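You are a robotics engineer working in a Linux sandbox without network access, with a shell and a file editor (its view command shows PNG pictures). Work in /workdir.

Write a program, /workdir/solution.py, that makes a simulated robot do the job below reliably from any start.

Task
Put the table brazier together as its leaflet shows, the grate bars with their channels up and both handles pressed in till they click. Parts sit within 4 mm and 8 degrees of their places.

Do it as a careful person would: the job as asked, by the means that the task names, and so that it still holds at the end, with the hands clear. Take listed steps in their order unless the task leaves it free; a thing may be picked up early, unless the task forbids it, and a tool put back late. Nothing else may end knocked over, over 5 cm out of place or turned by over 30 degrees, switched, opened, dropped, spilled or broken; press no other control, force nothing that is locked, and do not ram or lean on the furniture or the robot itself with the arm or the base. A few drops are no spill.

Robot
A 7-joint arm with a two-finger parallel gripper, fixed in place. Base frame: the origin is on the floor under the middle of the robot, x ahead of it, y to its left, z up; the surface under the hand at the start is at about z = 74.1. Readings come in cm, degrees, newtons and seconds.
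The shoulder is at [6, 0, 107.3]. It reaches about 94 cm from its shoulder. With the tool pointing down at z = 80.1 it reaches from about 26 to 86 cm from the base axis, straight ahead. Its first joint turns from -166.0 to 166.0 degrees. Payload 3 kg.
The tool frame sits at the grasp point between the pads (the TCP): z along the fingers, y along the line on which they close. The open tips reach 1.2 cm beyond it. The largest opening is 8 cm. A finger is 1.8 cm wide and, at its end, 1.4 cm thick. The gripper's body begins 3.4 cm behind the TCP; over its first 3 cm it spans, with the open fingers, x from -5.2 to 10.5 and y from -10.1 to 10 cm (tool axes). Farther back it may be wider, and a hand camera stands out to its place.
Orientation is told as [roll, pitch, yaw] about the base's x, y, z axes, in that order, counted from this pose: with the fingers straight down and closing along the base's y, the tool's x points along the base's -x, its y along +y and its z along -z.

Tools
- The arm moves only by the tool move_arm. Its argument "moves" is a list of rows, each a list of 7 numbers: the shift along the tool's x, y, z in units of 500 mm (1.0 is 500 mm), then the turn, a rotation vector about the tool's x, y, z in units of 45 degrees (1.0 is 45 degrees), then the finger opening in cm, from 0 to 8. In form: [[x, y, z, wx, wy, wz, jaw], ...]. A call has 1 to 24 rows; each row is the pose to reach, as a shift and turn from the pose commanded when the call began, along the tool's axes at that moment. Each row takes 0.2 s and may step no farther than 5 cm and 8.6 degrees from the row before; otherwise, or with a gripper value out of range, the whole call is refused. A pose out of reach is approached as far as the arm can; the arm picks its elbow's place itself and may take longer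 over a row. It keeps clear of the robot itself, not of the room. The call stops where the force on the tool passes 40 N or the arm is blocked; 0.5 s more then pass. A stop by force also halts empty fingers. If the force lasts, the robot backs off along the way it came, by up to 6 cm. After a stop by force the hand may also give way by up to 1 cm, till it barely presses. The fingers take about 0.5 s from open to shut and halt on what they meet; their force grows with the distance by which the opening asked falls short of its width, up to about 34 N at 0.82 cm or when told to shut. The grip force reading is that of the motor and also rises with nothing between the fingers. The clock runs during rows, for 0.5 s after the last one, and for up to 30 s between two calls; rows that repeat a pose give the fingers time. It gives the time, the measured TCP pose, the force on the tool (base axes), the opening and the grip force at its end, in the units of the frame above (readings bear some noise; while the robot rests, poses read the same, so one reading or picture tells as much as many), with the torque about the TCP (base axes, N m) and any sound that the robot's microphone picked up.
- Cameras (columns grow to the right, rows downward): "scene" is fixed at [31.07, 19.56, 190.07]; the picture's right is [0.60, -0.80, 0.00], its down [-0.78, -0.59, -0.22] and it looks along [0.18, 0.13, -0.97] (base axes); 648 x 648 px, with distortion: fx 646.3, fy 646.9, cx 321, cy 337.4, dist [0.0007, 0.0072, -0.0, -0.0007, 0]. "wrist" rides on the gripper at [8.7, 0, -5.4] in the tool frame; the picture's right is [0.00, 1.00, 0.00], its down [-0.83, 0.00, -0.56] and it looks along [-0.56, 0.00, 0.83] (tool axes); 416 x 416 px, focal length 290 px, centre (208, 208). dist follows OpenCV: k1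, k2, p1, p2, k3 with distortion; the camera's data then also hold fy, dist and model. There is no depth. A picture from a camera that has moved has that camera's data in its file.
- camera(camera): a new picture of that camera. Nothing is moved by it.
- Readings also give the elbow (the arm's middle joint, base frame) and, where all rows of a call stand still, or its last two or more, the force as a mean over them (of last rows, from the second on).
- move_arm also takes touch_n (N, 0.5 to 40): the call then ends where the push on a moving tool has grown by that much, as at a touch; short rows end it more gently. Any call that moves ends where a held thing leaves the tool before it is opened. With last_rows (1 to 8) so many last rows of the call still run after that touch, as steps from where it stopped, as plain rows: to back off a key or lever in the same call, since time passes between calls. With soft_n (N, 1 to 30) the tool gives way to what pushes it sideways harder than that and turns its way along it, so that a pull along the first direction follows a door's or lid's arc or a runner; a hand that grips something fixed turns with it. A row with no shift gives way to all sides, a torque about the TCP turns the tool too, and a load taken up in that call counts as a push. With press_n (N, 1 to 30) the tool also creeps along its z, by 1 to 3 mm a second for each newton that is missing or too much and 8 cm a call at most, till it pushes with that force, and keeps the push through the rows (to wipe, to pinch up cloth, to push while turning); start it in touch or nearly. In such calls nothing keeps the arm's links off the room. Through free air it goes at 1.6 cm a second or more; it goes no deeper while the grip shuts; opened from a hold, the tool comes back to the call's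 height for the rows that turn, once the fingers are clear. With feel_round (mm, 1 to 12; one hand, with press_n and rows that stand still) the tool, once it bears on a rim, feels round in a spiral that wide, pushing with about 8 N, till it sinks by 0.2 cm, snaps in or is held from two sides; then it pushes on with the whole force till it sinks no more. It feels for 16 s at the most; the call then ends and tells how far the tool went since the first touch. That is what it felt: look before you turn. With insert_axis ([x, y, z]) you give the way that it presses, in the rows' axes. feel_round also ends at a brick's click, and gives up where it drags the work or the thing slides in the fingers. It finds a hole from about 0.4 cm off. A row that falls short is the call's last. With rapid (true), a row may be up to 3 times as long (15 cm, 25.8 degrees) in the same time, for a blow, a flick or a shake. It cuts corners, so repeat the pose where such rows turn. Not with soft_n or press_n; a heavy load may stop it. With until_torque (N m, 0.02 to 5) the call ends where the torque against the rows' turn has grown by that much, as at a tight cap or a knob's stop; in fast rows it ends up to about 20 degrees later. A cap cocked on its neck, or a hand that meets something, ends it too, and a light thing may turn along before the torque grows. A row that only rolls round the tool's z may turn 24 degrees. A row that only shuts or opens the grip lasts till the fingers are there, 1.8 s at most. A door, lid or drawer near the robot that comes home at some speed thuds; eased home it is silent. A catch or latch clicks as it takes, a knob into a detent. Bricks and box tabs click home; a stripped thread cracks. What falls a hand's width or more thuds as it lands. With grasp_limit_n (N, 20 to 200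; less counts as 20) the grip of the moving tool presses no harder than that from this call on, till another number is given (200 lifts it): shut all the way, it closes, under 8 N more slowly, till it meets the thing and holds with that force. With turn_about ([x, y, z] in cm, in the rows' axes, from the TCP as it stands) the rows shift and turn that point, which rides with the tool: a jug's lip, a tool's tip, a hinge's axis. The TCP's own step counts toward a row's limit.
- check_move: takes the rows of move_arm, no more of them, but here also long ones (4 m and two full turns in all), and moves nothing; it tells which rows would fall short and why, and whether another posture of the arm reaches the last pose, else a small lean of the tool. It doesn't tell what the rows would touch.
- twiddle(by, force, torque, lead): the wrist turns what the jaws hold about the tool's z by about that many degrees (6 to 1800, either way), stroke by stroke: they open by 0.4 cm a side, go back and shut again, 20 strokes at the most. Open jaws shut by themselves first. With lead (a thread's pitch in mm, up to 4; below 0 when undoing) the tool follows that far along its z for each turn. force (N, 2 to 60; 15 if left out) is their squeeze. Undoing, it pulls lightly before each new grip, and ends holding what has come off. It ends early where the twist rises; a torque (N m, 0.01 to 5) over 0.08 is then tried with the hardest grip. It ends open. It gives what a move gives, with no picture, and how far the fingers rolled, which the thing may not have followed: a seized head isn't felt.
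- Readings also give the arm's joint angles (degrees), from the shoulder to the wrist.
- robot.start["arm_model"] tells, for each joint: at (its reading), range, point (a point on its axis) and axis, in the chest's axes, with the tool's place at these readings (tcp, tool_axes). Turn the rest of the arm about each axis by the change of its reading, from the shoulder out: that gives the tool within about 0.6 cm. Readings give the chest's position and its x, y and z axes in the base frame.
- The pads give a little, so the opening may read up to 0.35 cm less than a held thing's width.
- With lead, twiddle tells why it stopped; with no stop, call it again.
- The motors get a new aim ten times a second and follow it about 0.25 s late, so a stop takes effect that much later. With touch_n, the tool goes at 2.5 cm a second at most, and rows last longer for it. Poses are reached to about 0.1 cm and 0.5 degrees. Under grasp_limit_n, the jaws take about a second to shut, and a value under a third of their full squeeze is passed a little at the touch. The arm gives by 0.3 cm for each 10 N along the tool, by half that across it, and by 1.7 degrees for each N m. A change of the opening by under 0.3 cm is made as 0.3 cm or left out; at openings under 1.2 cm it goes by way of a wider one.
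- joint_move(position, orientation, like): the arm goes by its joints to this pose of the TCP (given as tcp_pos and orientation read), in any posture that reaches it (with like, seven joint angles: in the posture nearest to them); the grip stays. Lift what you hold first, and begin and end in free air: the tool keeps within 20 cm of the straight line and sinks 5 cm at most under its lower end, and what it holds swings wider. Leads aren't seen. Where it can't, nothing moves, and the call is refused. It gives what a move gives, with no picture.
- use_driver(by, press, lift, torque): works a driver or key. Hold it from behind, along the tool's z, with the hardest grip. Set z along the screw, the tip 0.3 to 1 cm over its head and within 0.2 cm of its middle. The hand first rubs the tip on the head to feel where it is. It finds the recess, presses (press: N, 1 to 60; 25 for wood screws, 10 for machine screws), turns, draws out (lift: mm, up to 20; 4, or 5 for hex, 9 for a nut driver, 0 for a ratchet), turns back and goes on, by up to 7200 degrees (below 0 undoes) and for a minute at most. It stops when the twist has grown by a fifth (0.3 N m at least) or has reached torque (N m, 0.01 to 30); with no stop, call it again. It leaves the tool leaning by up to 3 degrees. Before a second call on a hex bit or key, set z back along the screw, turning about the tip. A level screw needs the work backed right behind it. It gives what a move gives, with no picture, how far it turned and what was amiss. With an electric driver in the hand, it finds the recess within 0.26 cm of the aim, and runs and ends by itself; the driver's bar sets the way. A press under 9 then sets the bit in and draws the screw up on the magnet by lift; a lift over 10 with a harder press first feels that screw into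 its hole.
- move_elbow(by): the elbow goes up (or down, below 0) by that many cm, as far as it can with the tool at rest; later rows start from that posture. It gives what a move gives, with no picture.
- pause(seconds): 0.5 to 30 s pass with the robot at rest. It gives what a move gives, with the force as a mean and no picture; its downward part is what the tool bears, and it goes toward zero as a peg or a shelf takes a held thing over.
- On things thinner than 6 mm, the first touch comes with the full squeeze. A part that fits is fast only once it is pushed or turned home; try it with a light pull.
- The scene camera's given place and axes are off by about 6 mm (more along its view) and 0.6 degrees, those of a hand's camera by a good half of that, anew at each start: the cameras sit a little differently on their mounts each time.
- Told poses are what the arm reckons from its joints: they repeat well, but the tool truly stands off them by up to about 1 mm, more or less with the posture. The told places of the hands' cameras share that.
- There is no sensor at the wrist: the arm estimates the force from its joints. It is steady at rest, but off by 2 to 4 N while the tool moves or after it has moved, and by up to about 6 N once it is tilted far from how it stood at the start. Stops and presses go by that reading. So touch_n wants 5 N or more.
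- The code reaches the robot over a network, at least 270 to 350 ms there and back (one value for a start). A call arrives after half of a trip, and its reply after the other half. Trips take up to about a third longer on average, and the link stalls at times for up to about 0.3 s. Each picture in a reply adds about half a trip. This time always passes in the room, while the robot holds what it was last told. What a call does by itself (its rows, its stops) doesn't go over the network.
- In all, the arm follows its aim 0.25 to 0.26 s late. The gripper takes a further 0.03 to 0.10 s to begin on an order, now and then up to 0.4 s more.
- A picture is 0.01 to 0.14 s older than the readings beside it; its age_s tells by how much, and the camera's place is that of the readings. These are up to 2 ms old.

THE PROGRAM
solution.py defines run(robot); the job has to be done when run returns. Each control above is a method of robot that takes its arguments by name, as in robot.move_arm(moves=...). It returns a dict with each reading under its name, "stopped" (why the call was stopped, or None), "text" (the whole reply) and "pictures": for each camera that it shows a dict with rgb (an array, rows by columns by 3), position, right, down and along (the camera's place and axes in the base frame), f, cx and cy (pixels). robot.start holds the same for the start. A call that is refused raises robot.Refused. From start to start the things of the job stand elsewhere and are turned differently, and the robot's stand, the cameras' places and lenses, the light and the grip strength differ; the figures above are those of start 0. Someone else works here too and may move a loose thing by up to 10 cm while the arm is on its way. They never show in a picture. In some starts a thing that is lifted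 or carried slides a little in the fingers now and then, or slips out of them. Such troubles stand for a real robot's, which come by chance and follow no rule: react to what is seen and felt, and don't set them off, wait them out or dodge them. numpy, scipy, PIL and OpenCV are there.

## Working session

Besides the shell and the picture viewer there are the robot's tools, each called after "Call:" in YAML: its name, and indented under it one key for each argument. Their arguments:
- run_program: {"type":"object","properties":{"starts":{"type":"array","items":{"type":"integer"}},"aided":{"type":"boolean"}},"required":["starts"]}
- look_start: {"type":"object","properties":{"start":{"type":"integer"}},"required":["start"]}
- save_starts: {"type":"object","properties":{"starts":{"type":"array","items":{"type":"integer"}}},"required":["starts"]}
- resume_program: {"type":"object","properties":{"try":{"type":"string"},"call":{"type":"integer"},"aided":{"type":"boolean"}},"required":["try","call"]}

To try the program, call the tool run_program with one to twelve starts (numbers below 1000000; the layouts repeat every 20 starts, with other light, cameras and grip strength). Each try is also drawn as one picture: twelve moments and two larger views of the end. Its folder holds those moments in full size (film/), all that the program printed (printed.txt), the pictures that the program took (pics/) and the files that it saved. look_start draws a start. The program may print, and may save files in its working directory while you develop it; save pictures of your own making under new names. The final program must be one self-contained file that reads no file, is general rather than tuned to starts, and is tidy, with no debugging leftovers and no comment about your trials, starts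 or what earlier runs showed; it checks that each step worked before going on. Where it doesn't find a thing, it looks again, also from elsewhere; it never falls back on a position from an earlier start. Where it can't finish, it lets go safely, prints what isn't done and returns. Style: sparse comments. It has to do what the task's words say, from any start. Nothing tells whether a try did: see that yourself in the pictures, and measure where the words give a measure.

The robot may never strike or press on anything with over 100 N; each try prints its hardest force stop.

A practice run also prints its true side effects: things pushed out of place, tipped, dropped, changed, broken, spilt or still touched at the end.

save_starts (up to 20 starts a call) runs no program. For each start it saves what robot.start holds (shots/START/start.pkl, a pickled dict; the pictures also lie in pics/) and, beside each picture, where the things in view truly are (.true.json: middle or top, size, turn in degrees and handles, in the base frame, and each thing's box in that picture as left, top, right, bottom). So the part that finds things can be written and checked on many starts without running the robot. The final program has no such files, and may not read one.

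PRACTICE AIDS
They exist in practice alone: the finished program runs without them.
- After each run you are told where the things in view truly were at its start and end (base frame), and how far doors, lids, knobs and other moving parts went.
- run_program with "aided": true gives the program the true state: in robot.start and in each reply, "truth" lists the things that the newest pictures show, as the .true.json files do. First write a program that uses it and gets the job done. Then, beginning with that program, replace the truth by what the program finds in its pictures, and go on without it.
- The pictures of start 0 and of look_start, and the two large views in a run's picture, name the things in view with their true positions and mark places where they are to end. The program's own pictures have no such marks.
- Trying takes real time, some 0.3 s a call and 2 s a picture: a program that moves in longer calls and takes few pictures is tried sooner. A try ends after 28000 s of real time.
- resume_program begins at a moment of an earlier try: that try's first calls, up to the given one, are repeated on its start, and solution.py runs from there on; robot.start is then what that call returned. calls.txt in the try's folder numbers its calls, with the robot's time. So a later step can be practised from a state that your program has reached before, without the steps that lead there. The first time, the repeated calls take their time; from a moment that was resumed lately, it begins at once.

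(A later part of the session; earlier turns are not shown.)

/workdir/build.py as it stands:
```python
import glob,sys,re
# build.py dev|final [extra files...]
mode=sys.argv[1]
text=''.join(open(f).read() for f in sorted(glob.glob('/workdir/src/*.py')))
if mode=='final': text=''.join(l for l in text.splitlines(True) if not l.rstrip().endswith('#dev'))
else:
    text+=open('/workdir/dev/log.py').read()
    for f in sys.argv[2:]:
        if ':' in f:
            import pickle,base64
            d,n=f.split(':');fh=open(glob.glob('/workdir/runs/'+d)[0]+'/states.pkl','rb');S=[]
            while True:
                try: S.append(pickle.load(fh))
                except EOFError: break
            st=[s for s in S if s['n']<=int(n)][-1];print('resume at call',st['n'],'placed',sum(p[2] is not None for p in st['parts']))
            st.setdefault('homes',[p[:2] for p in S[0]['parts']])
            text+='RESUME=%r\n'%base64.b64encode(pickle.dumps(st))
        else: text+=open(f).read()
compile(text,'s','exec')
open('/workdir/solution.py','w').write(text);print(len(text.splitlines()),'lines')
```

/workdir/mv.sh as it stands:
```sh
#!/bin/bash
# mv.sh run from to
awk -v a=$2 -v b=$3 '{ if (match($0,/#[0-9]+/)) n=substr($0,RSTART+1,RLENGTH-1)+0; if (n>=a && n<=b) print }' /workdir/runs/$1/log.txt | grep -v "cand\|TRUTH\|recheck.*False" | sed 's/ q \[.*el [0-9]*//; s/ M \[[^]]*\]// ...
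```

Call:
run_program:
  starts: [213,1003,2047,12345,40018,77777,250006,500009]
  aided: true

```text
start 213: the program ran to its end; ended at 965 s after 471 calls; force stops 1, the hardest at 40 N; side effects: none; picture: runs/058_start213/film.png
truly, at the start (base frame, cm): brazier pan middle [65.2, 3.9, 79.2], turned -91.0 degrees; grate bar middle [44.0, 36.1, 77.1], turned -7.0 degrees; grate bar middle [47.4, 35.6, 77.1], turned -7.0 degrees; grate bar middle [50.8, 35.2, 77.1], turned -7.0 degrees; grate bar middle [54.1, 34.7, 77.1], turned -7.0 degrees; grate bar middle [57.5, 34.3, 77.1], turned -7.0 degrees; grate bar middle [60.9, 33.9, 77.1], turned -7.0 degrees; grate bar middle [64.3, 33.4, 77.1], turned -7.0 degrees; grate bar middle [67.6, 33.0, 77.1], turned -7.0 degrees; grate bar middle [71.0, 32.5, 77.1], turned -7.0 degrees; grate comb middle [47.4, 3.6, 76.9], turned -91.0 degrees; grate comb middle [51.2, 3.5, 76.9], turned -91.0 degrees; grease gutter middle [43.0, 3.7, 76.0], turned -91.0 degrees; small firebrick middle [46.6, -35.8, 76.1], turned -3.0 degrees; small firebrick middle [54.9, -35.7, 76.1], turned 168.0 degrees; small firebrick middle [62.8, -31.4, 76.1], turned -3.0 degrees
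truly, at the end (base frame, cm): brazier pan middle [65.2, 3.9, 79.2], turned -90.0 degrees; grate bar middle [66.4, -8.0, 85.5], turned -90.0 degrees; grate bar middle [66.4, -5.0, 85.5], turned -91.0 degrees; grate bar middle [66.5, -2.0, 85.5], turned -91.0 degrees; grate bar middle [66.5, 1.0, 85.5], turned -91.0 degrees; grate bar middle [66.4, 4.0, 85.5], turned -91.0 degrees; grate bar middle [66.6, 7.0, 85.5], turned -91.0 degrees; grate bar middle [66.6, 10.0, 85.5], turned -90.0 degrees; grate bar middle [66.6, 13.0, 85.5], turned -90.0 degrees; grate bar middle [66.4, 16.0, 85.5], turned -90.0 degrees; grate comb middle [73.4, 3.9, 84.1], turned -90.0 degrees; grate comb middle [61.6, 4.0, 84.1], turned -90.0 degrees; grease gutter middle [57.3, 4.1, 82.9], turned -90.0 degrees; small firebrick middle [67.5, 13.3, 81.1], turned -90.0 degrees; small firebrick middle [67.3, -5.5, 81.1], turned 90.0 degrees; small firebrick middle [67.5, 7.0, 81.1], turned -90.0 degrees
the brazier is assembled

start 1003: the program ran to its end; ended at 1230 s after 553 calls; force stops 0; side effects: none; picture: runs/058_start1003/film.png
truly, at the start (base frame, cm): brazier pan middle [71.9, 10.4, 79.6], turned -85.0 degrees; grate bar middle [49.8, 39.0, 77.5], turned 8.0 degrees; grate bar middle [53.2, 39.4, 77.5], turned 8.0 degrees; grate bar middle [56.5, 39.9, 77.5], turned 8.0 degrees; grate bar middle [59.9, 40.4, 77.5], turned 8.0 degrees; grate bar middle [63.3, 40.8, 77.5], turned 8.0 degrees; grate bar middle [66.6, 41.3, 77.5], turned 8.0 degrees; grate bar middle [70.0, 41.8, 77.5], turned 8.0 degrees; grate bar middle [73.4, 42.2, 77.5], turned 8.0 degrees; grate bar middle [76.7, 42.7, 77.5], turned 8.0 degrees; grate comb middle [52.1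, 8.6, 77.3], turned -86.0 degrees; grate comb middle [55.9, 8.9, 77.3], turned -86.0 degrees; grease gutter middle [47.7, 8.4, 76.4], turned -86.0 degrees; small firebrick middle [56.9, -30.6, 76.5], turned -166.0 degrees; small firebrick middle [63.9, -23.9, 76.5], turned 4.0 degrees; small firebrick middle [77.2, -29.0, 76.5], turned -161.0 degrees
truly, at the end (base frame, cm): brazier pan middle [72.0, 10.4, 79.6], turned -85.0 degrees; grate bar middle [74.3, -1.3, 85.9], turned -85.0 degrees; grate bar middle [74.0, 1.7, 85.9], turned -85.0 degrees; grate bar middle [73.8, 4.6, 85.9], turned -86.0 degrees; grate bar middle [73.4, 7.6, 85.9], turned -86.0 degrees; grate bar middle [73.2, 10.6, 85.9], turned -86.0 degrees; grate bar middle [72.9, 13.6, 85.9], turned -86.0 degrees; grate bar middle [72.7, 16.6, 85.9], turned -86.0 degrees; grate bar middle [72.8, 19.6, 85.9], turned -85.0 degrees; grate bar middle [72.3, 22.6, 85.9], turned -85.0 degrees; grate comb middle [80.1, 11.2, 84.5], turned -85.0 degrees; grate comb middle [68.4, 10.2, 84.5], turned -85.0 degrees; grease gutter middle [64.1, 9.8, 83.3], turned -86.0 degrees; small firebrick middle [73.4, 19.9, 81.5], turned -85.0 degrees; small firebrick middle [75.0, 1.3, 81.5], turned -85.0 degrees; small firebrick middle [74.0, 13.8, 81.5], turned 95.0 degrees
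the brazier is assembled

start 2047: the program ran to its end; ended at 975 s after 487 calls; force stops 1, the hardest at 42 N; side effects: none; picture: runs/058_start2047/film.png
truly, at the start (base frame, cm): brazier pan middle [58.5, 14.6, 78.8], turned -84.0 degrees; grate bar middle [39.9, 47.5, 76.7], turned 6.0 degrees; grate bar middle [43.3, 47.9, 76.7], turned 6.0 degrees; grate bar middle [46.6, 48.2, 76.7], turned 6.0 degrees; grate bar middle [50.0, 48.6, 76.7], turned 6.0 degrees; grate bar middle [53.4, 49.0, 76.7], turned 6.0 degrees; grate bar middle [56.8, 49.3, 76.7], turned 6.0 degrees; grate bar middle [60.2, 49.7, 76.7], turned 6.0 degrees; grate bar middle [63.5, 50.0, 76.7], turned 6.0 degrees; grate bar middle [66.9, 50.4, 76.7], turned 6.0 degrees; grate comb middle [40.6, 14.1, 76.5], turned -84.0 degrees; grate comb middle [44.4, 14.5, 76.5], turned -84.0 degrees; grease gutter middle [36.2, 13.7, 75.7], turned -84.0 degrees; small firebrick middle [41.1, -23.2, 75.8], turned 144.0 degrees; small firebrick middle [50.7, -18.0, 75.8], turned -176.0 degrees; small firebrick middle [58.2, -24.5, 75.8], turned 6.0 degrees
truly, at the end (base frame, cm): brazier pan middle [58.5, 14.6, 78.8], turned -83.0 degrees; grate bar middle [61.1, 2.9, 85.1], turned -83.0 degrees; grate bar middle [60.7, 5.9, 85.1], turned -84.0 degrees; grate bar middle [60.4, 8.9, 85.1], turned -83.0 degrees; grate bar middle [60.1, 11.8, 85.1], turned -84.0 degrees; grate bar middle [59.7, 14.8, 85.1], turned -84.0 degrees; grate bar middle [59.3, 17.8, 85.1], turned -84.0 degrees; grate bar middle [59.0, 20.8, 85.1], turned -83.0 degrees; grate bar middle [58.6, 23.7, 85.1], turned -84.0 degrees; grate bar middle [58.3, 26.8, 85.1], turned -83.0 degrees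; grate comb middle [66.6, 15.6, 83.7], turned -84.0 degrees; grate comb middle [54.9, 14.3, 83.7], turned -83.0 degrees; grease gutter middle [50.6, 13.7, 82.6], turned -83.0 degrees; small firebrick middle [59.7, 24.2, 80.8], turned 97.0 degrees; small firebrick middle [61.8, 5.6, 80.8], turned 96.0 degrees; small firebrick middle [60.3, 18.0, 80.8], turned -84.0 degrees
the brazier is assembled

start 12345: the program ran to its end; ended at 918 s after 468 calls; force stops 1, the hardest at 40 N; side effects: none; picture: runs/058_start12345/film.png
truly, at the start (base frame, cm): brazier pan middle [66.2, 4.1, 78.9], turned -90.0 degrees; grate bar middle [50.8, 34.6, 76.8], turned 12.0 degrees; grate bar middle [54.1, 35.3, 76.8], turned 12.0 degrees; grate bar middle [57.5, 36.0, 76.8], turned 12.0 degrees; grate bar middle [60.8, 36.7, 76.8], turned 12.0 degrees; grate bar middle [64.1, 37.4, 76.8], turned 12.0 degrees; grate bar middle [67.5, 38.2, 76.8], turned 12.0 degrees; grate bar middle [70.8, 38.9, 76.8], turned 12.0 degrees; grate bar middle [74.1, 39.6, 76.8], turned 12.0 degrees; grate bar middle [77.4, 40.3, 76.8], turned 12.0 degrees; grate comb middle [47.0, 4.3, 76.6], turned -88.0 degrees; grate comb middle [50.8, 4.4, 76.6], turned -88.0 degrees; grease gutter middle [42.6, 4.1, 75.7], turned -88.0 degrees; small firebrick middle [48.7, -30.3, 75.8], turned 2.0 degrees; small firebrick middle [56.3, -30.0, 75.8], turned 2.0 degrees; small firebrick middle [63.9, -29.7, 75.8], turned 2.0 degrees
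truly, at the end (base frame, cm): brazier pan middle [66.3, 4.1, 78.9], turned -90.0 degrees; grate bar middle [67.6, -7.8, 85.2], turned -90.0 degrees; grate bar middle [67.5, -4.8, 85.2], turned -90.0 degrees; grate bar middle [67.5, -1.8, 85.2], turned -90.0 degrees; grate bar middle [67.6, 1.2, 85.2], turned -90.0 degrees; grate bar middle [67.6, 4.2, 85.2], turned -90.0 degrees; grate bar middle [67.6, 7.2, 85.2], turned -90.0 degrees; grate bar middle [67.6, 10.2, 85.2], turned -90.0 degrees; grate bar middle [67.6, 13.2, 85.2], turned -90.0 degrees; grate bar middle [67.6, 16.2, 85.2], turned -90.0 degrees; grate comb middle [74.5, 4.2, 83.8], turned -90.0 degrees; grate comb middle [62.6, 4.2, 83.8], turned -90.0 degrees; grease gutter middle [58.4, 4.1, 82.6], turned -90.0 degrees; small firebrick middle [68.5, 13.5, 80.8], turned -90.0 degrees; small firebrick middle [68.5, -5.2, 80.8], turned -90.0 degrees; small firebrick middle [68.5, 7.3, 80.8], turned -90.0 degrees
the brazier is assembled

start 40018: the program ran to its end; ended at 934 s after 483 calls; force stops 0; side effects: none; picture: runs/058_start40018/film.png
truly, at the start (base frame, cm): brazier pan middle [69.1, 14.4, 79.9], turned -97.0 degrees; grate bar middle [49.7, 47.3, 77.8], turned -2.0 degrees; grate bar middle [53.1, 47.2, 77.8], turned -2.0 degrees; grate bar middle [56.5, 47.1, 77.8], turned -2.0 degrees; grate bar middle [59.9, 47.0, 77.8], turned -2.0 degrees; grate bar middle [63.3, 46.9, 77.8], turned -2.0 degrees; grate bar middle [66.7, 46.8, 77.8], turned -2.0 degrees; grate bar middle [70.1, 46.7, 77.8], turned -2.0 degrees; grate bar middle [73.5, 46.6, 77.8], turned -2.0 degrees; grate bar middle [76.9, 46.5, 77.8], turned -2.0 degrees; grate comb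 middle [49.8, 19.7, 77.5], turned -97.0 degrees; grate comb middle [53.6, 19.3, 77.5], turned -97.0 degrees; grease gutter middle [45.5, 20.3, 76.7], turned -97.0 degrees; small firebrick middle [46.2, -13.5, 76.8], turned -116.0 degrees; small firebrick middle [55.4, -17.4, 76.8], turned -4.0 degrees; small firebrick middle [62.3, -24.0, 76.8], turned 169.0 degrees
truly, at the end (base frame, cm): brazier pan middle [69.1, 14.4, 79.9], turned -97.0 degrees; grate bar middle [69.0, 2.4, 86.2], turned -97.0 degrees; grate bar middle [69.3, 5.4, 86.2], turned -97.0 degrees; grate bar middle [69.6, 8.4, 86.2], turned -97.0 degrees; grate bar middle [69.9, 11.3, 86.2], turned -97.0 degrees; grate bar middle [70.4, 14.3, 86.2], turned -97.0 degrees; grate bar middle [70.8, 17.3, 86.2], turned -97.0 degrees; grate bar middle [71.1, 20.3, 86.2], turned -97.0 degrees; grate bar middle [71.4, 23.2, 86.2], turned -97.0 degrees; grate bar middle [72.0, 26.2, 86.2], turned -97.0 degrees; grate comb middle [77.3, 13.5, 84.7], turned -97.0 degrees; grate comb middle [65.6, 14.9, 84.7], turned -97.0 degrees; grease gutter middle [61.3, 15.4, 83.6], turned -97.0 degrees; small firebrick middle [71.8, 17.3, 81.8], turned -97.0 degrees; small firebrick middle [72.5, 23.4, 81.8], turned -97.0 degrees; small firebrick middle [70.2, 4.8, 81.8], turned 83.0 degrees
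the brazier is assembled

start 77777: the program ran to its end; ended at 961 s after 470 calls; force stops 1, the hardest at 40 N; side effects: none; picture: runs/058_start77777/film.png
truly, at the start (base frame, cm): brazier pan middle [66.7, 3.4, 78.6], turned -89.0 degrees; grate bar middle [44.7, 31.3, 76.5], turned 3.0 degrees; grate bar middle [48.1, 31.5, 76.5], turned 3.0 degrees; grate bar middle [51.5, 31.7, 76.5], turned 3.0 degrees; grate bar middle [54.9, 31.9, 76.5], turned 3.0 degrees; grate bar middle [58.3, 32.1, 76.5], turned 3.0 degrees; grate bar middle [61.7, 32.3, 76.5], turned 3.0 degrees; grate bar middle [65.1, 32.5, 76.5], turned 3.0 degrees; grate bar middle [68.5, 32.7, 76.5], turned 3.0 degrees; grate bar middle [71.9, 32.9, 76.5], turned 3.0 degrees; grate comb middle [48.4, 1.1, 76.3], turned -90.0 degrees; grate comb middle [52.2, 1.1, 76.3], turned -90.0 degrees; grease gutter middle [44.0, 1.1, 75.4], turned -90.0 degrees; small firebrick middle [54.0, -36.7, 75.5], turned 19.0 degrees; small firebrick middle [61.2, -34.3, 75.5], turned 19.0 degrees; small firebrick middle [68.4, -31.9, 75.5], turned 19.0 degrees
truly, at the end (base frame, cm): brazier pan middle [66.5, 3.3, 78.6], turned -89.0 degrees; grate bar middle [68.0, -8.5, 84.9], turned -89.0 degrees; grate bar middle [68.0, -5.6, 84.9], turned -89.0 degrees; grate bar middle [67.9, -2.6, 84.9], turned -89.0 degrees; grate bar middle [67.8, 0.4, 84.9], turned -89.0 degrees; grate bar middle [67.7, 3.4, 84.9], turned -89.0 degrees; grate bar middle [67.8, 6.4, 84.9], turned -89.0 degrees; grate bar middle [67.7, 9.4, 84.9], turned -89.0 degrees; grate bar middle [67.7, 12.4, 84.9], turned -89.0 degrees; grate bar middle [67.7, 15.5, 84.9], turned -89.0 degrees;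 grate comb middle [74.7, 3.5, 83.5], turned -89.0 degrees; grate comb middle [62.9, 3.4, 83.5], turned -89.0 degrees; grease gutter middle [58.6, 3.2, 82.3], turned -89.0 degrees; small firebrick middle [68.7, 12.7, 80.5], turned 91.0 degrees; small firebrick middle [68.9, -6.0, 80.5], turned -89.0 degrees; small firebrick middle [68.8, 6.5, 80.5], turned -89.0 degrees
the brazier is assembled

start 250006: the program ran to its end; ended at 1066 s after 538 calls; force stops 0; side effects: none; picture: runs/058_start250006/film.png
truly, at the start (base frame, cm): brazier pan middle [72.0, 19.0, 79.0], turned -94.0 degrees; grate bar middle [53.2, 48.8, 76.9], turned 2.0 degrees; grate bar middle [56.6, 48.9, 76.9], turned 2.0 degrees; grate bar middle [60.0, 49.0, 76.9], turned 2.0 degrees; grate bar middle [63.4, 49.1, 76.9], turned 2.0 degrees; grate bar middle [66.8, 49.2, 76.9], turned 2.0 degrees; grate bar middle [70.2, 49.3, 76.9], turned 2.0 degrees; grate bar middle [73.6, 49.4, 76.9], turned 2.0 degrees; grate bar middle [77.0, 49.5, 76.9], turned 2.0 degrees; grate bar middle [80.4, 49.6, 76.9], turned 2.0 degrees; grate comb middle [52.1, 19.8, 76.7], turned -93.0 degrees; grate comb middle [55.9, 19.6, 76.7], turned -93.0 degrees; grease gutter middle [47.7, 20.1, 75.8], turned -93.0 degrees; small firebrick middle [56.4, -18.7, 75.9], turned -170.0 degrees; small firebrick middle [64.9, -15.4, 75.9], turned -1.0 degrees; small firebrick middle [72.5, -15.6, 75.9], turned -1.0 degrees
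truly, at the end (base frame, cm): brazier pan middle [72.1, 19.1, 79.0], turned -94.0 degrees; grate bar middle [72.5, 7.1, 85.3], turned -94.0 degrees; grate bar middle [72.7, 10.1, 85.3], turned -94.0 degrees; grate bar middle [72.9, 13.1, 85.3], turned -94.0 degrees; grate bar middle [73.0, 16.1, 85.3], turned -94.0 degrees; grate bar middle [73.3, 19.1, 85.3], turned -94.0 degrees; grate bar middle [73.5, 22.1, 85.3], turned -94.0 degrees; grate bar middle [73.7, 25.1, 85.3], turned -94.0 degrees; grate bar middle [73.9, 28.0, 85.3], turned -94.0 degrees; grate bar middle [74.3, 31.0, 85.3], turned -94.0 degrees; grate comb middle [80.2, 18.6, 83.9], turned -94.0 degrees; grate comb middle [68.5, 19.4, 83.9], turned -94.0 degrees; grease gutter middle [64.2, 19.7, 82.7], turned -94.0 degrees; small firebrick middle [73.6, 9.6, 80.9], turned -94.0 degrees; small firebrick middle [74.1, 15.8, 80.9], turned -94.0 degrees; small firebrick middle [74.6, 22.1, 80.9], turned 86.0 degrees
the brazier is assembled

start 500009: the program ran to its end; ended at 958 s after 469 calls; force stops 0; side effects: none; picture: runs/058_start500009/film.png
truly, at the start (base frame, cm): brazier pan middle [66.1, -5.7, 79.0], turned -97.0 degrees; grate bar middle [56.3, 29.9, 76.9], turned -14.0 degrees; grate bar middle [59.6, 29.1, 76.9], turned -14.0 degrees; grate bar middle [62.9, 28.3, 76.9], turned -14.0 degrees; grate bar middle [66.2, 27.5, 76.9], turned -14.0 degrees; grate bar middle [69.6, 26.7, 76.9], turned -14.0 degrees; grate bar middle [72.9, 25.9, 76.9], turned -14.0 degrees; grate bar middle [76.2, 25.1, 76.9], turned -14.0 degrees; grate bar middle [79.5, 24.3, 76.9], turned -14.0 degrees; grate bar middle [82.8, 23.5, 76.9], turned -14.0 degrees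; grate comb middle [49.0, -3.7, 76.7], turned -97.0 degrees; grate comb middle [52.8, -4.2, 76.7], turned -97.0 degrees; grease gutter middle [41.7, -2.5, 75.4], turned 84.0 degrees; small firebrick middle [42.6, -36.5, 76.0], turned -61.0 degrees; small firebrick middle [52.3, -36.8, 76.0], turned -7.0 degrees; small firebrick middle [59.8, -37.7, 76.0], turned -7.0 degrees
truly, at the end (base frame, cm): brazier pan middle [66.3, -5.7, 79.0], turned -97.0 degrees; grate bar middle [66.3, -17.7, 85.3], turned -96.0 degrees; grate bar middle [66.5, -14.8, 85.3], turned -97.0 degrees; grate bar middle [66.9, -11.8, 85.3], turned -97.0 degrees; grate bar middle [67.2, -8.8, 85.3], turned -97.0 degrees; grate bar middle [67.5, -5.8, 85.3], turned -97.0 degrees; grate bar middle [67.9, -2.9, 85.3], turned -97.0 degrees; grate bar middle [68.2, 0.1, 85.3], turned -97.0 degrees; grate bar middle [68.5, 3.1, 85.3], turned -97.0 degrees; grate bar middle [68.9, 6.1, 85.3], turned -97.0 degrees; grate comb middle [74.4, -6.6, 83.9], turned -97.0 degrees; grate comb middle [62.7, -5.2, 83.9], turned -97.0 degrees; grease gutter middle [58.4, -4.8, 82.8], turned 84.0 degrees; small firebrick middle [69.6, 3.3, 81.0], turned -97.0 degrees; small firebrick middle [67.4, -15.3, 81.0], turned -97.0 degrees; small firebrick middle [68.8, -2.9, 81.0], turned -97.0 degrees
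the brazier is assembled
```

```bash
cd /workdir && python3 sm.py '058*' x 700; for d in runs/058*; do grep -m1 'pan pan moved' $d/log.txt | sed 's/.*support//' ; done
```

```text
058_start1003 (end handle 2 #553) | [brick 4] #100 drag firebrick [-4.6 -7.74 0. ] inf; #104 survey; #126 tray [0.04 0.01]; #126 drag firebrick [-3.07 -5.15 0. ] inf; #131 survey; #153 tray [0.04 0.04]; #153 push firebrick [ 0.72 -2.91 0. ] inf 12.0; [gutter] #229 high 0.93; [comb 1] #242 pull comb [-4.34 -0.27 -0. ] 0.0; #246 survey; [bar 8] #458 slide -0.1,0.4,-1; #480 off [0.2, 0.1, 0.0, -0.1]; [bar 9] #501 off [0.3, 0.0, -0.0, -0.5]
058_start12345 (end handle 2 #468) | [brick 2] #69 FORCE 40 N  4.65 5.26 0.0; [comb 1] #162 pull comb [-4.92 -0.16 -0. ] 0.0; #166 survey; [bar 9] #405 slide -0.1,-0.3,3
058_start2047 (end handle 2 #487) | [brick 3] #84 the part slipped out of the fingers; #96 found 1.28 [39. -5. 2.] 1; [comb 1] #178 pull comb [-6.37 -0.65 -0. ] 0.0; #182 survey; [comb 2] #249 FORCE 42 N  0.5 0.4 0.2; [bar 1] #262 slide -0.0,-0.6,5; [bar 5] #342 slide -0.0,-0.4,3
058_start213 (end handle 2 #471) | [brick 4] #117 off [0.1, -0.2, -0.2, 0.8]; [gutter] #153 slide -0.1,-0.2,3; [comb 1] #164 pull comb [-6.37 0.16 -0. ] 0.0; #168 survey; #178 unwind; [comb 2] #237 FORCE 40 N  0.5 0.48 0.1; [bar 3] #290 pan -0.1,0.2,-0.7; [bar 8] #390 slide -0.1,-0.3,4
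058_start250006 (end handle 2 #538) | [comb 1] #161 pull comb [-4.3 0.23 -0. ] 0.0; #165 survey; [bar 8] #370 pull grate bar [-4.2 -0.12 -0. ] 24.0; #378 survey; #388 unwind; #414 slide 0.1,-0.5,0; #416 slide -0.0,0.5,-1; [bar 9] #426 pull grate bar [-4.2 -0.1 0. ] 0.0; #433 survey
058_start40018 (end handle 2 #483) | [brick 2] #63 the fingers did not get round the firebrick; #74 found 1.19 [31. -2. 2.] 0; #74 unsure firebrick False; [comb 1] #179 pull comb [-4.42 0.55 -0. ] 0.0; #183 survey; #193 unwind
058_start500009 (end handle 2 #469) | [comb 1] #160 pull comb [-6.89 0.92 -0. ] 0.0; #164 survey
058_start77777 (end handle 2 #470) | [gutter] #152 high 0.35; [comb 1] #166 pull comb [-6.1 0.03 -0. ] 0.0; #170 survey; [comb 2] #236 FORCE 40 N  0.5 0.59 0.0
 0.49 err [ 0.    0.03 -0.06] tilt 0.0 0
 0.53 err [ 0.01  0.02 -0.2 ] tilt 0.01 0
 0.58 err [-0.   -0.05 -0.  ] tilt 0.0 0
 0.5 err [ 0.01 -0.09 -0.09] tilt 0.01 0
 0.53 err [-0.02  0.01 -0.05] tilt 0.0 0
 0.57 err [-0.02 -0.   -0.05] tilt 0.01 0
 0.52 err [-0.02  0.09  0.07] tilt 0.01 0
 0.51 err [0.03 0.03 0.  ] tilt 0.01 0
```

View /workdir/runs/058_start213/film.png

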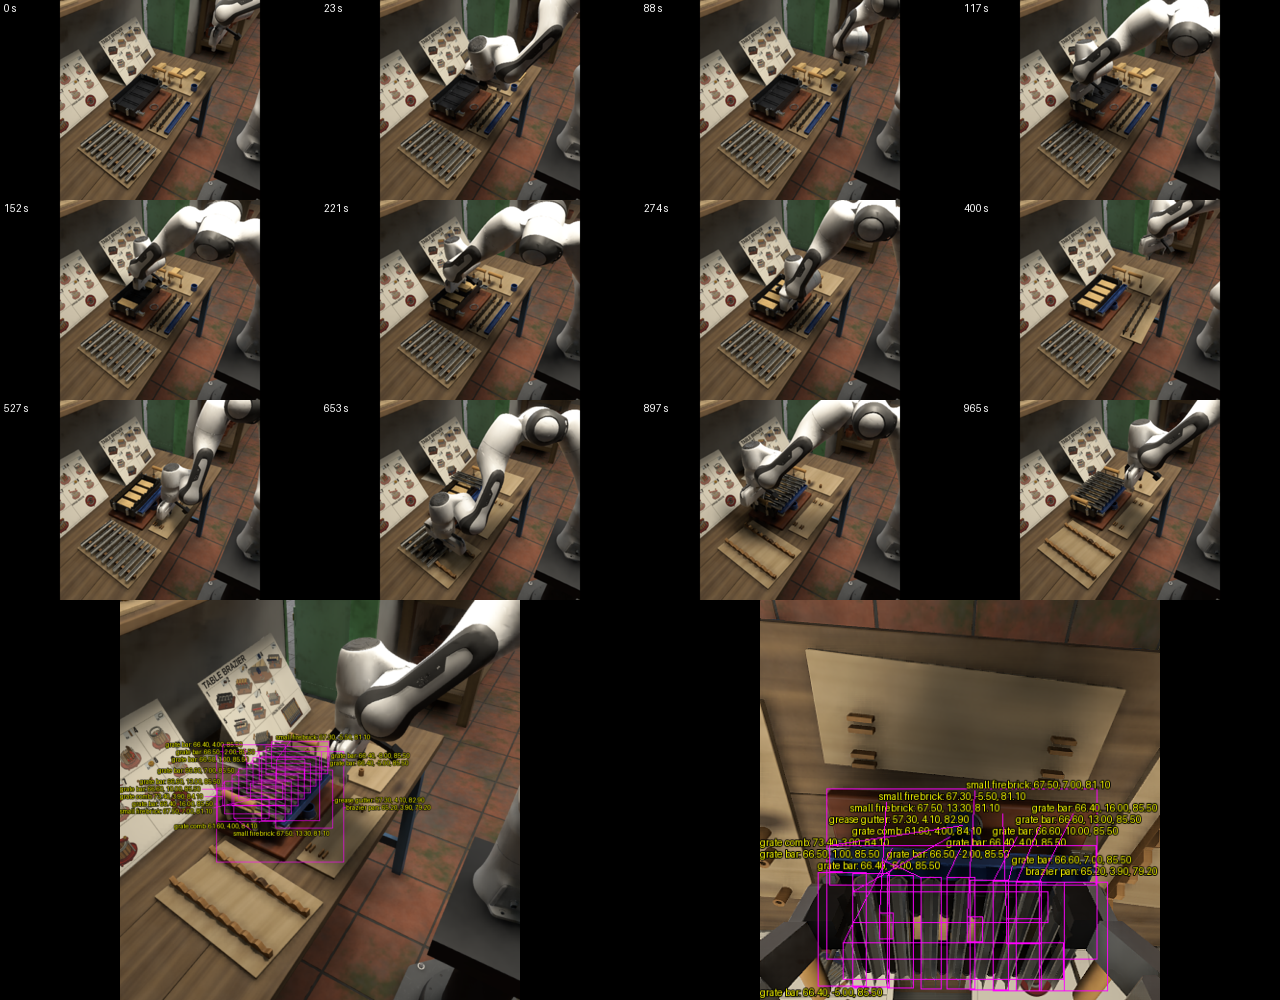

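```bash
cd /workdir && for d in runs/058*; do grep 'mount' $d/log.txt | tail -1 | sed 's/.*\] \[/[/' | tr '\n' ' '; grep -m1 '^calib' $d/log.txt | tr -s ' '; done; ./mv.sh 058_start213 232 241; ./mv.sh 058_start2047 246 252; ./mv.sh 058_start77777 234 239; ./mv.sh 058_start12345 65 72; python3 sm.py '0[45]*' x 5000 | grep -o '\[[a-z 0-9]*\] [^[]*FORCE[^;]*' | sed 's/\].*FORCE/]/' 
```

```text
[-0.   -0.01 -0.    0.    0.    0.02] calibrated [-0.42 0.07 -0.54 -0.07 0.37 -0.32] [ 71.89 10.41 74.59 0. 0. -85.26] 0.51
[ 0.   -0.01 -0.   -0.    0.03  0.  ] calibrated [ 0.02 -0.03 -0.77 -0.12 -0.25 -0.11] [ 66.22 4.08 73.75 -0.01 -0. -90.05] 0.55
[-0.    0.01  0.   -0.05 -0.03  0.02] calibrated [ 0.3 0.36 0.15 0.27 0.67 -0.25] [ 58.45 14.6 73.85 0. -0. -83.48] 0.57
[-0.01 -0.01  0.35  0.07 -0.03  0.05] calibrated [ 0.25 -0.16 -1.23 0.34 -0.01 0.08] [ 65.03 3.87 74.16 -0.01 0. -90.49] 0.53
[ 0.   -0.01 -0.    0.   -0.01  0.1 ] calibrated [-0.15 0.28 0.41 0.13 -0.06 -0.23] [ 71.99 19.03 74. -0. 0. -94.24] 0.57
[-0.   -0.   -0.   -0.02  0.04  0.04] calibrated [ 0.33 -0.16 -0.07 0.02 -0.11 -0.45] [ 69.07 14.4 74.9 0. 0.01 -97.03] 0.57
[-0.   -0.   -0.   -0.05  0.03  0.03] calibrated [-0.45 -0.29 0.4 0.5 -0.11 0.21] [ 66.19 -5.67 74.12 0.01 -0. -96.68] 0.53
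[ 0.01 -0.02 -0.   -0.07 -0.06 -0.01] calibrated [ 0.04 -0.06 -0.41 -0.27 0.03 -0.19] [ 66.73 3.37 73.65 -0. -0.01 -88.96] 0.56
 mv#232 t508.4 n5 [64.92 -3.09 92.25] [-0.1 -0.1 89.6] F [-0.4 0.6 -0.4] jaw 8.0 7.97 0.1 
 mv#234 t510.6 n4 [57.89 -2.95 92.14] [0. 0.2 89.6] F [0.3 -0.2 1.5] jaw 8.0 7.97 0.0 
 #235 pan pan moved [0. -0.01 0. -0. -0. 0.01] support 0.53 err [-0.04 -0.11 -0.09] tilt 0.01 0
 #235 refit comb moved [-0.05 -0.03 0.05 -0.03 -0.18 -0.01] support 0.73 err [-0.03 -0.06 -0.06] tilt 0.19 0
placed comb True [-0.05 -0.03 0.05 -0.03 -0.18 -0.01]
 mv#236 t517.0 n18 [43.06 3.78 80.43] [-0.2 -0.2 -1.5] F [0.5 -0.3 -0.6] jaw 0.5 0.48 0.0 
 mv#237 t520.9 n16 [43.05 3.7 76.37] [0.2 0.1 -1.6] F [0.3 -0.5 1.5] jaw 0.5 0.48 0.1 {'touch_n': 6} stopped in row 16: the force on the tool passed its limit at 40 N (th
 mv#238 t526.7 n24 [48.36 3.54 76.33] [0.1 0. -1.6] F [-2. 0.2 12.5] jaw 0.5 0.48 0.1 {'press_n': 12} 
 mv#239 t528.8 n6 [48.2 3.55 79.91] [0.3 0.1 -1.6] F [0.5 -0.6 -0.3] jaw 0.5 0.48 0.0 
===== grate bar 1
plan 0.01 [0. 0.] [-2. 0.52 -0. ]
 lean 0.05 wrist -4.61 42.88 1.96 [0.11 3.05]
 mv#240 t530.6 n4 [48.16 3.58 87.99] [0.3 0.1 -1.5] F [-0.5 0.3 -0.5] jaw 0.5 0.48 0.1 
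 mv#241 t534.9 n17 [39.51 33.55 85.75] [0.2 0.2 82.6] F [0. -0.3 1. ] jaw 8.0 7.99 0.2 
 #246 pan pan moved [0. 0.02 0. 0. -0. -0. ] support 0.59 err [-0.01 -0.04 -0. ] tilt 0.0 0
 #246 refit comb moved [0.04 0. -0.02 0.27 -0.08 0.13] support 0.8 err [-0.06 -0.03 -0.05] tilt 0.29 0
placed comb True [0.04 0. -0.02 0.27 -0.08 0.13]
 mv#247 t526.0 n18 [36.55 13.75 80.07] [-0.2 0.1 5.9] F [0.1 0.7 0.7] jaw 0.5 0.4 0.1 
 mv#248 t530.0 n16 [36.58 13.78 76.01] [-0.2 0.1 5.9] F [0.6 1.3 1.6] jaw 0.5 0.4 0.0 {'touch_n': 6} stopped in row 16: touch
 mv#249 t535.6 n24 [41.09 14.17 76.01] [-0.1 0.1 5.9] F [-0.5 1.4 2.7] jaw 0.5 0.4 0.2 {'press_n': 12} stopped in row 24: the force on the tool passed its limit at 42 N (
 mv#250 t541.2 n24 [41.5 14.31 75.99] [0. 0. 5.9] F [-3.1 0.1 11.3] jaw 0.5 0.4 0.1 {'press_n': 12} 
 mv#251 t543.2 n6 [41.49 14.33 79.65] [0. 0. 5.9] F [0.3 0.9 -0.4] jaw 0.5 0.4 0.1 
===== grate bar 1
plan 0.02 [0. 0.] [-2. 0.52 -0. ]
 lean 0.15 wrist -2.01 48.99 1.96 [0.09 3.06]
 mv#252 t545.0 n4 [41.5 14.34 87.7 ] [-0.1 0. 5.8] F [0.2 1. 0.2] jaw 0.5 0.4 0.0 
 mv#234 t517.5 n18 [44.62 1.14 79.82] [0.2 -0.1 -0.4] F [-3. 1.2 -3.2] jaw 0.5 0.59 0.0 
 mv#235 t521.5 n16 [44.64 1.12 75.78] [0.1 -0.1 -0.3] F [-2.1 -1.6 0.1] jaw 0.5 0.59 0.0 {'touch_n': 6} stopped in row 16: touch
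 mv#236 t527.2 n24 [49.16 1.07 75.8 ] [0. 0.1 -0.5] F [-3.3 -1.1 0.6] jaw 0.5 0.59 0.0 {'press_n': 12} stopped in row 24: the force on the tool passed its limit at 40 N (
 mv#237 t533.0 n24 [49.4 1.14 75.78] [0. 0. -0.5] F [-5.5 -2.3 11.6] jaw 0.5 0.56 0.0 {'press_n': 12} 
 mv#238 t535.0 n6 [49.38 1.12 79.35] [0. 0. -0.5] F [-1.6 0.1 -1.9] jaw 0.5 0.59 0.0 
===== grate bar 1
plan 0.03 [0. 0.] [-2. 0.52 -0. ]
 lean 0.33 wrist 11.46 41.04 1.96 [0.11 3.15]
 mv#239 t536.8 n4 [49.41 1.18 87.46] [0.1 0. -0.5] F [1.3 0.8 -1.2] jaw 0.5 0.59 0.1 
 mv#65 t141.4 n4 [68.53 -5.01 84.03] [-6.2 0.3 0. ] F [0.9 -0.1 -0.5] jaw 0.0 4.37 43.9 
 mv#66 t142.4 n1 [68.47 -5.09 83.69] [-5.8 -0.1 -0.1] F [-0.9 1.2 -1. ] jaw 0.0 4.37 44.0 
 mv#67 t144.8 n8 [68.48 -5.08 81.87] [-5.8 0. -0.1] F [0.7 0.4 -1.7] jaw 0.0 4.37 43.7 {'touch_n': 6} 
seated -0.11 [0.7 0.4 -1.7]
 mv#68 t146.3 n1 [68.51 -5.06 81.84] [-6. 0.2 -0.1] F [0.9 0. -1.6] jaw 4.0 4.37 22.7 
 mv#69 t147.4 n2 [68.52 -5.06 81.86] [-6.3 0.1 0. ] F [0.2 1.1 0.4] jaw 4.65 5.26 0.0 stopped in row 2: the force on the tool passed its limit at 40 N (the 
 mv#70 t148.8 n2 [68.52 -5.06 81.86] [-6.2 0.1 0. ] F [-0.3 0.1 -0.6] jaw 4.65 4.68 0.1 
 mv#71 t151.0 n7 [68.57 -5.05 84.34] [-6.2 0. 0. ] F [0.8 1.3 -0.1] jaw 4.65 4.68 0.1 
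 mv#72 t152.6 n4 [68.57 -5.03 85.85] [-6.2 0. 0. ] F [0.3 1.7 0.5] jaw 4.65 4.68 0.1 Traceback (most recent call last):
  File "/workdir/sm.py", line 10, in <module>
    for l in open(d+'/log.txt'):
             ~~~~^^^^^^^^^^^^^^
FileNotFoundError: [Errno 2] No such file or directory: '/workdir/runs/042_start100/log.txt'
```

```bash
cd /workdir && python3 build.py final && cp solution.py final_b.py && rm -rf src_v9 && cp -r src src_v9 && awk 'length>120' solution.py; grep -n 'log(\|log_\|truth\|#dev\|open(\|pickle' solution.py; python3 -m pyflakes solution.py 2>/dev/null; grep -c '#' solution.py
```

```text
2198 lines
249:    return np.log(r + g + 40) / 0.25
253:    return -np.log(2 * r + g + 40) / 0.5
731:    found = [cv2.createLineSegmentDetector().detect(np.uint8(127 * np.log(view.rgb[..., c] / 40 + 1)))[0]
27
```

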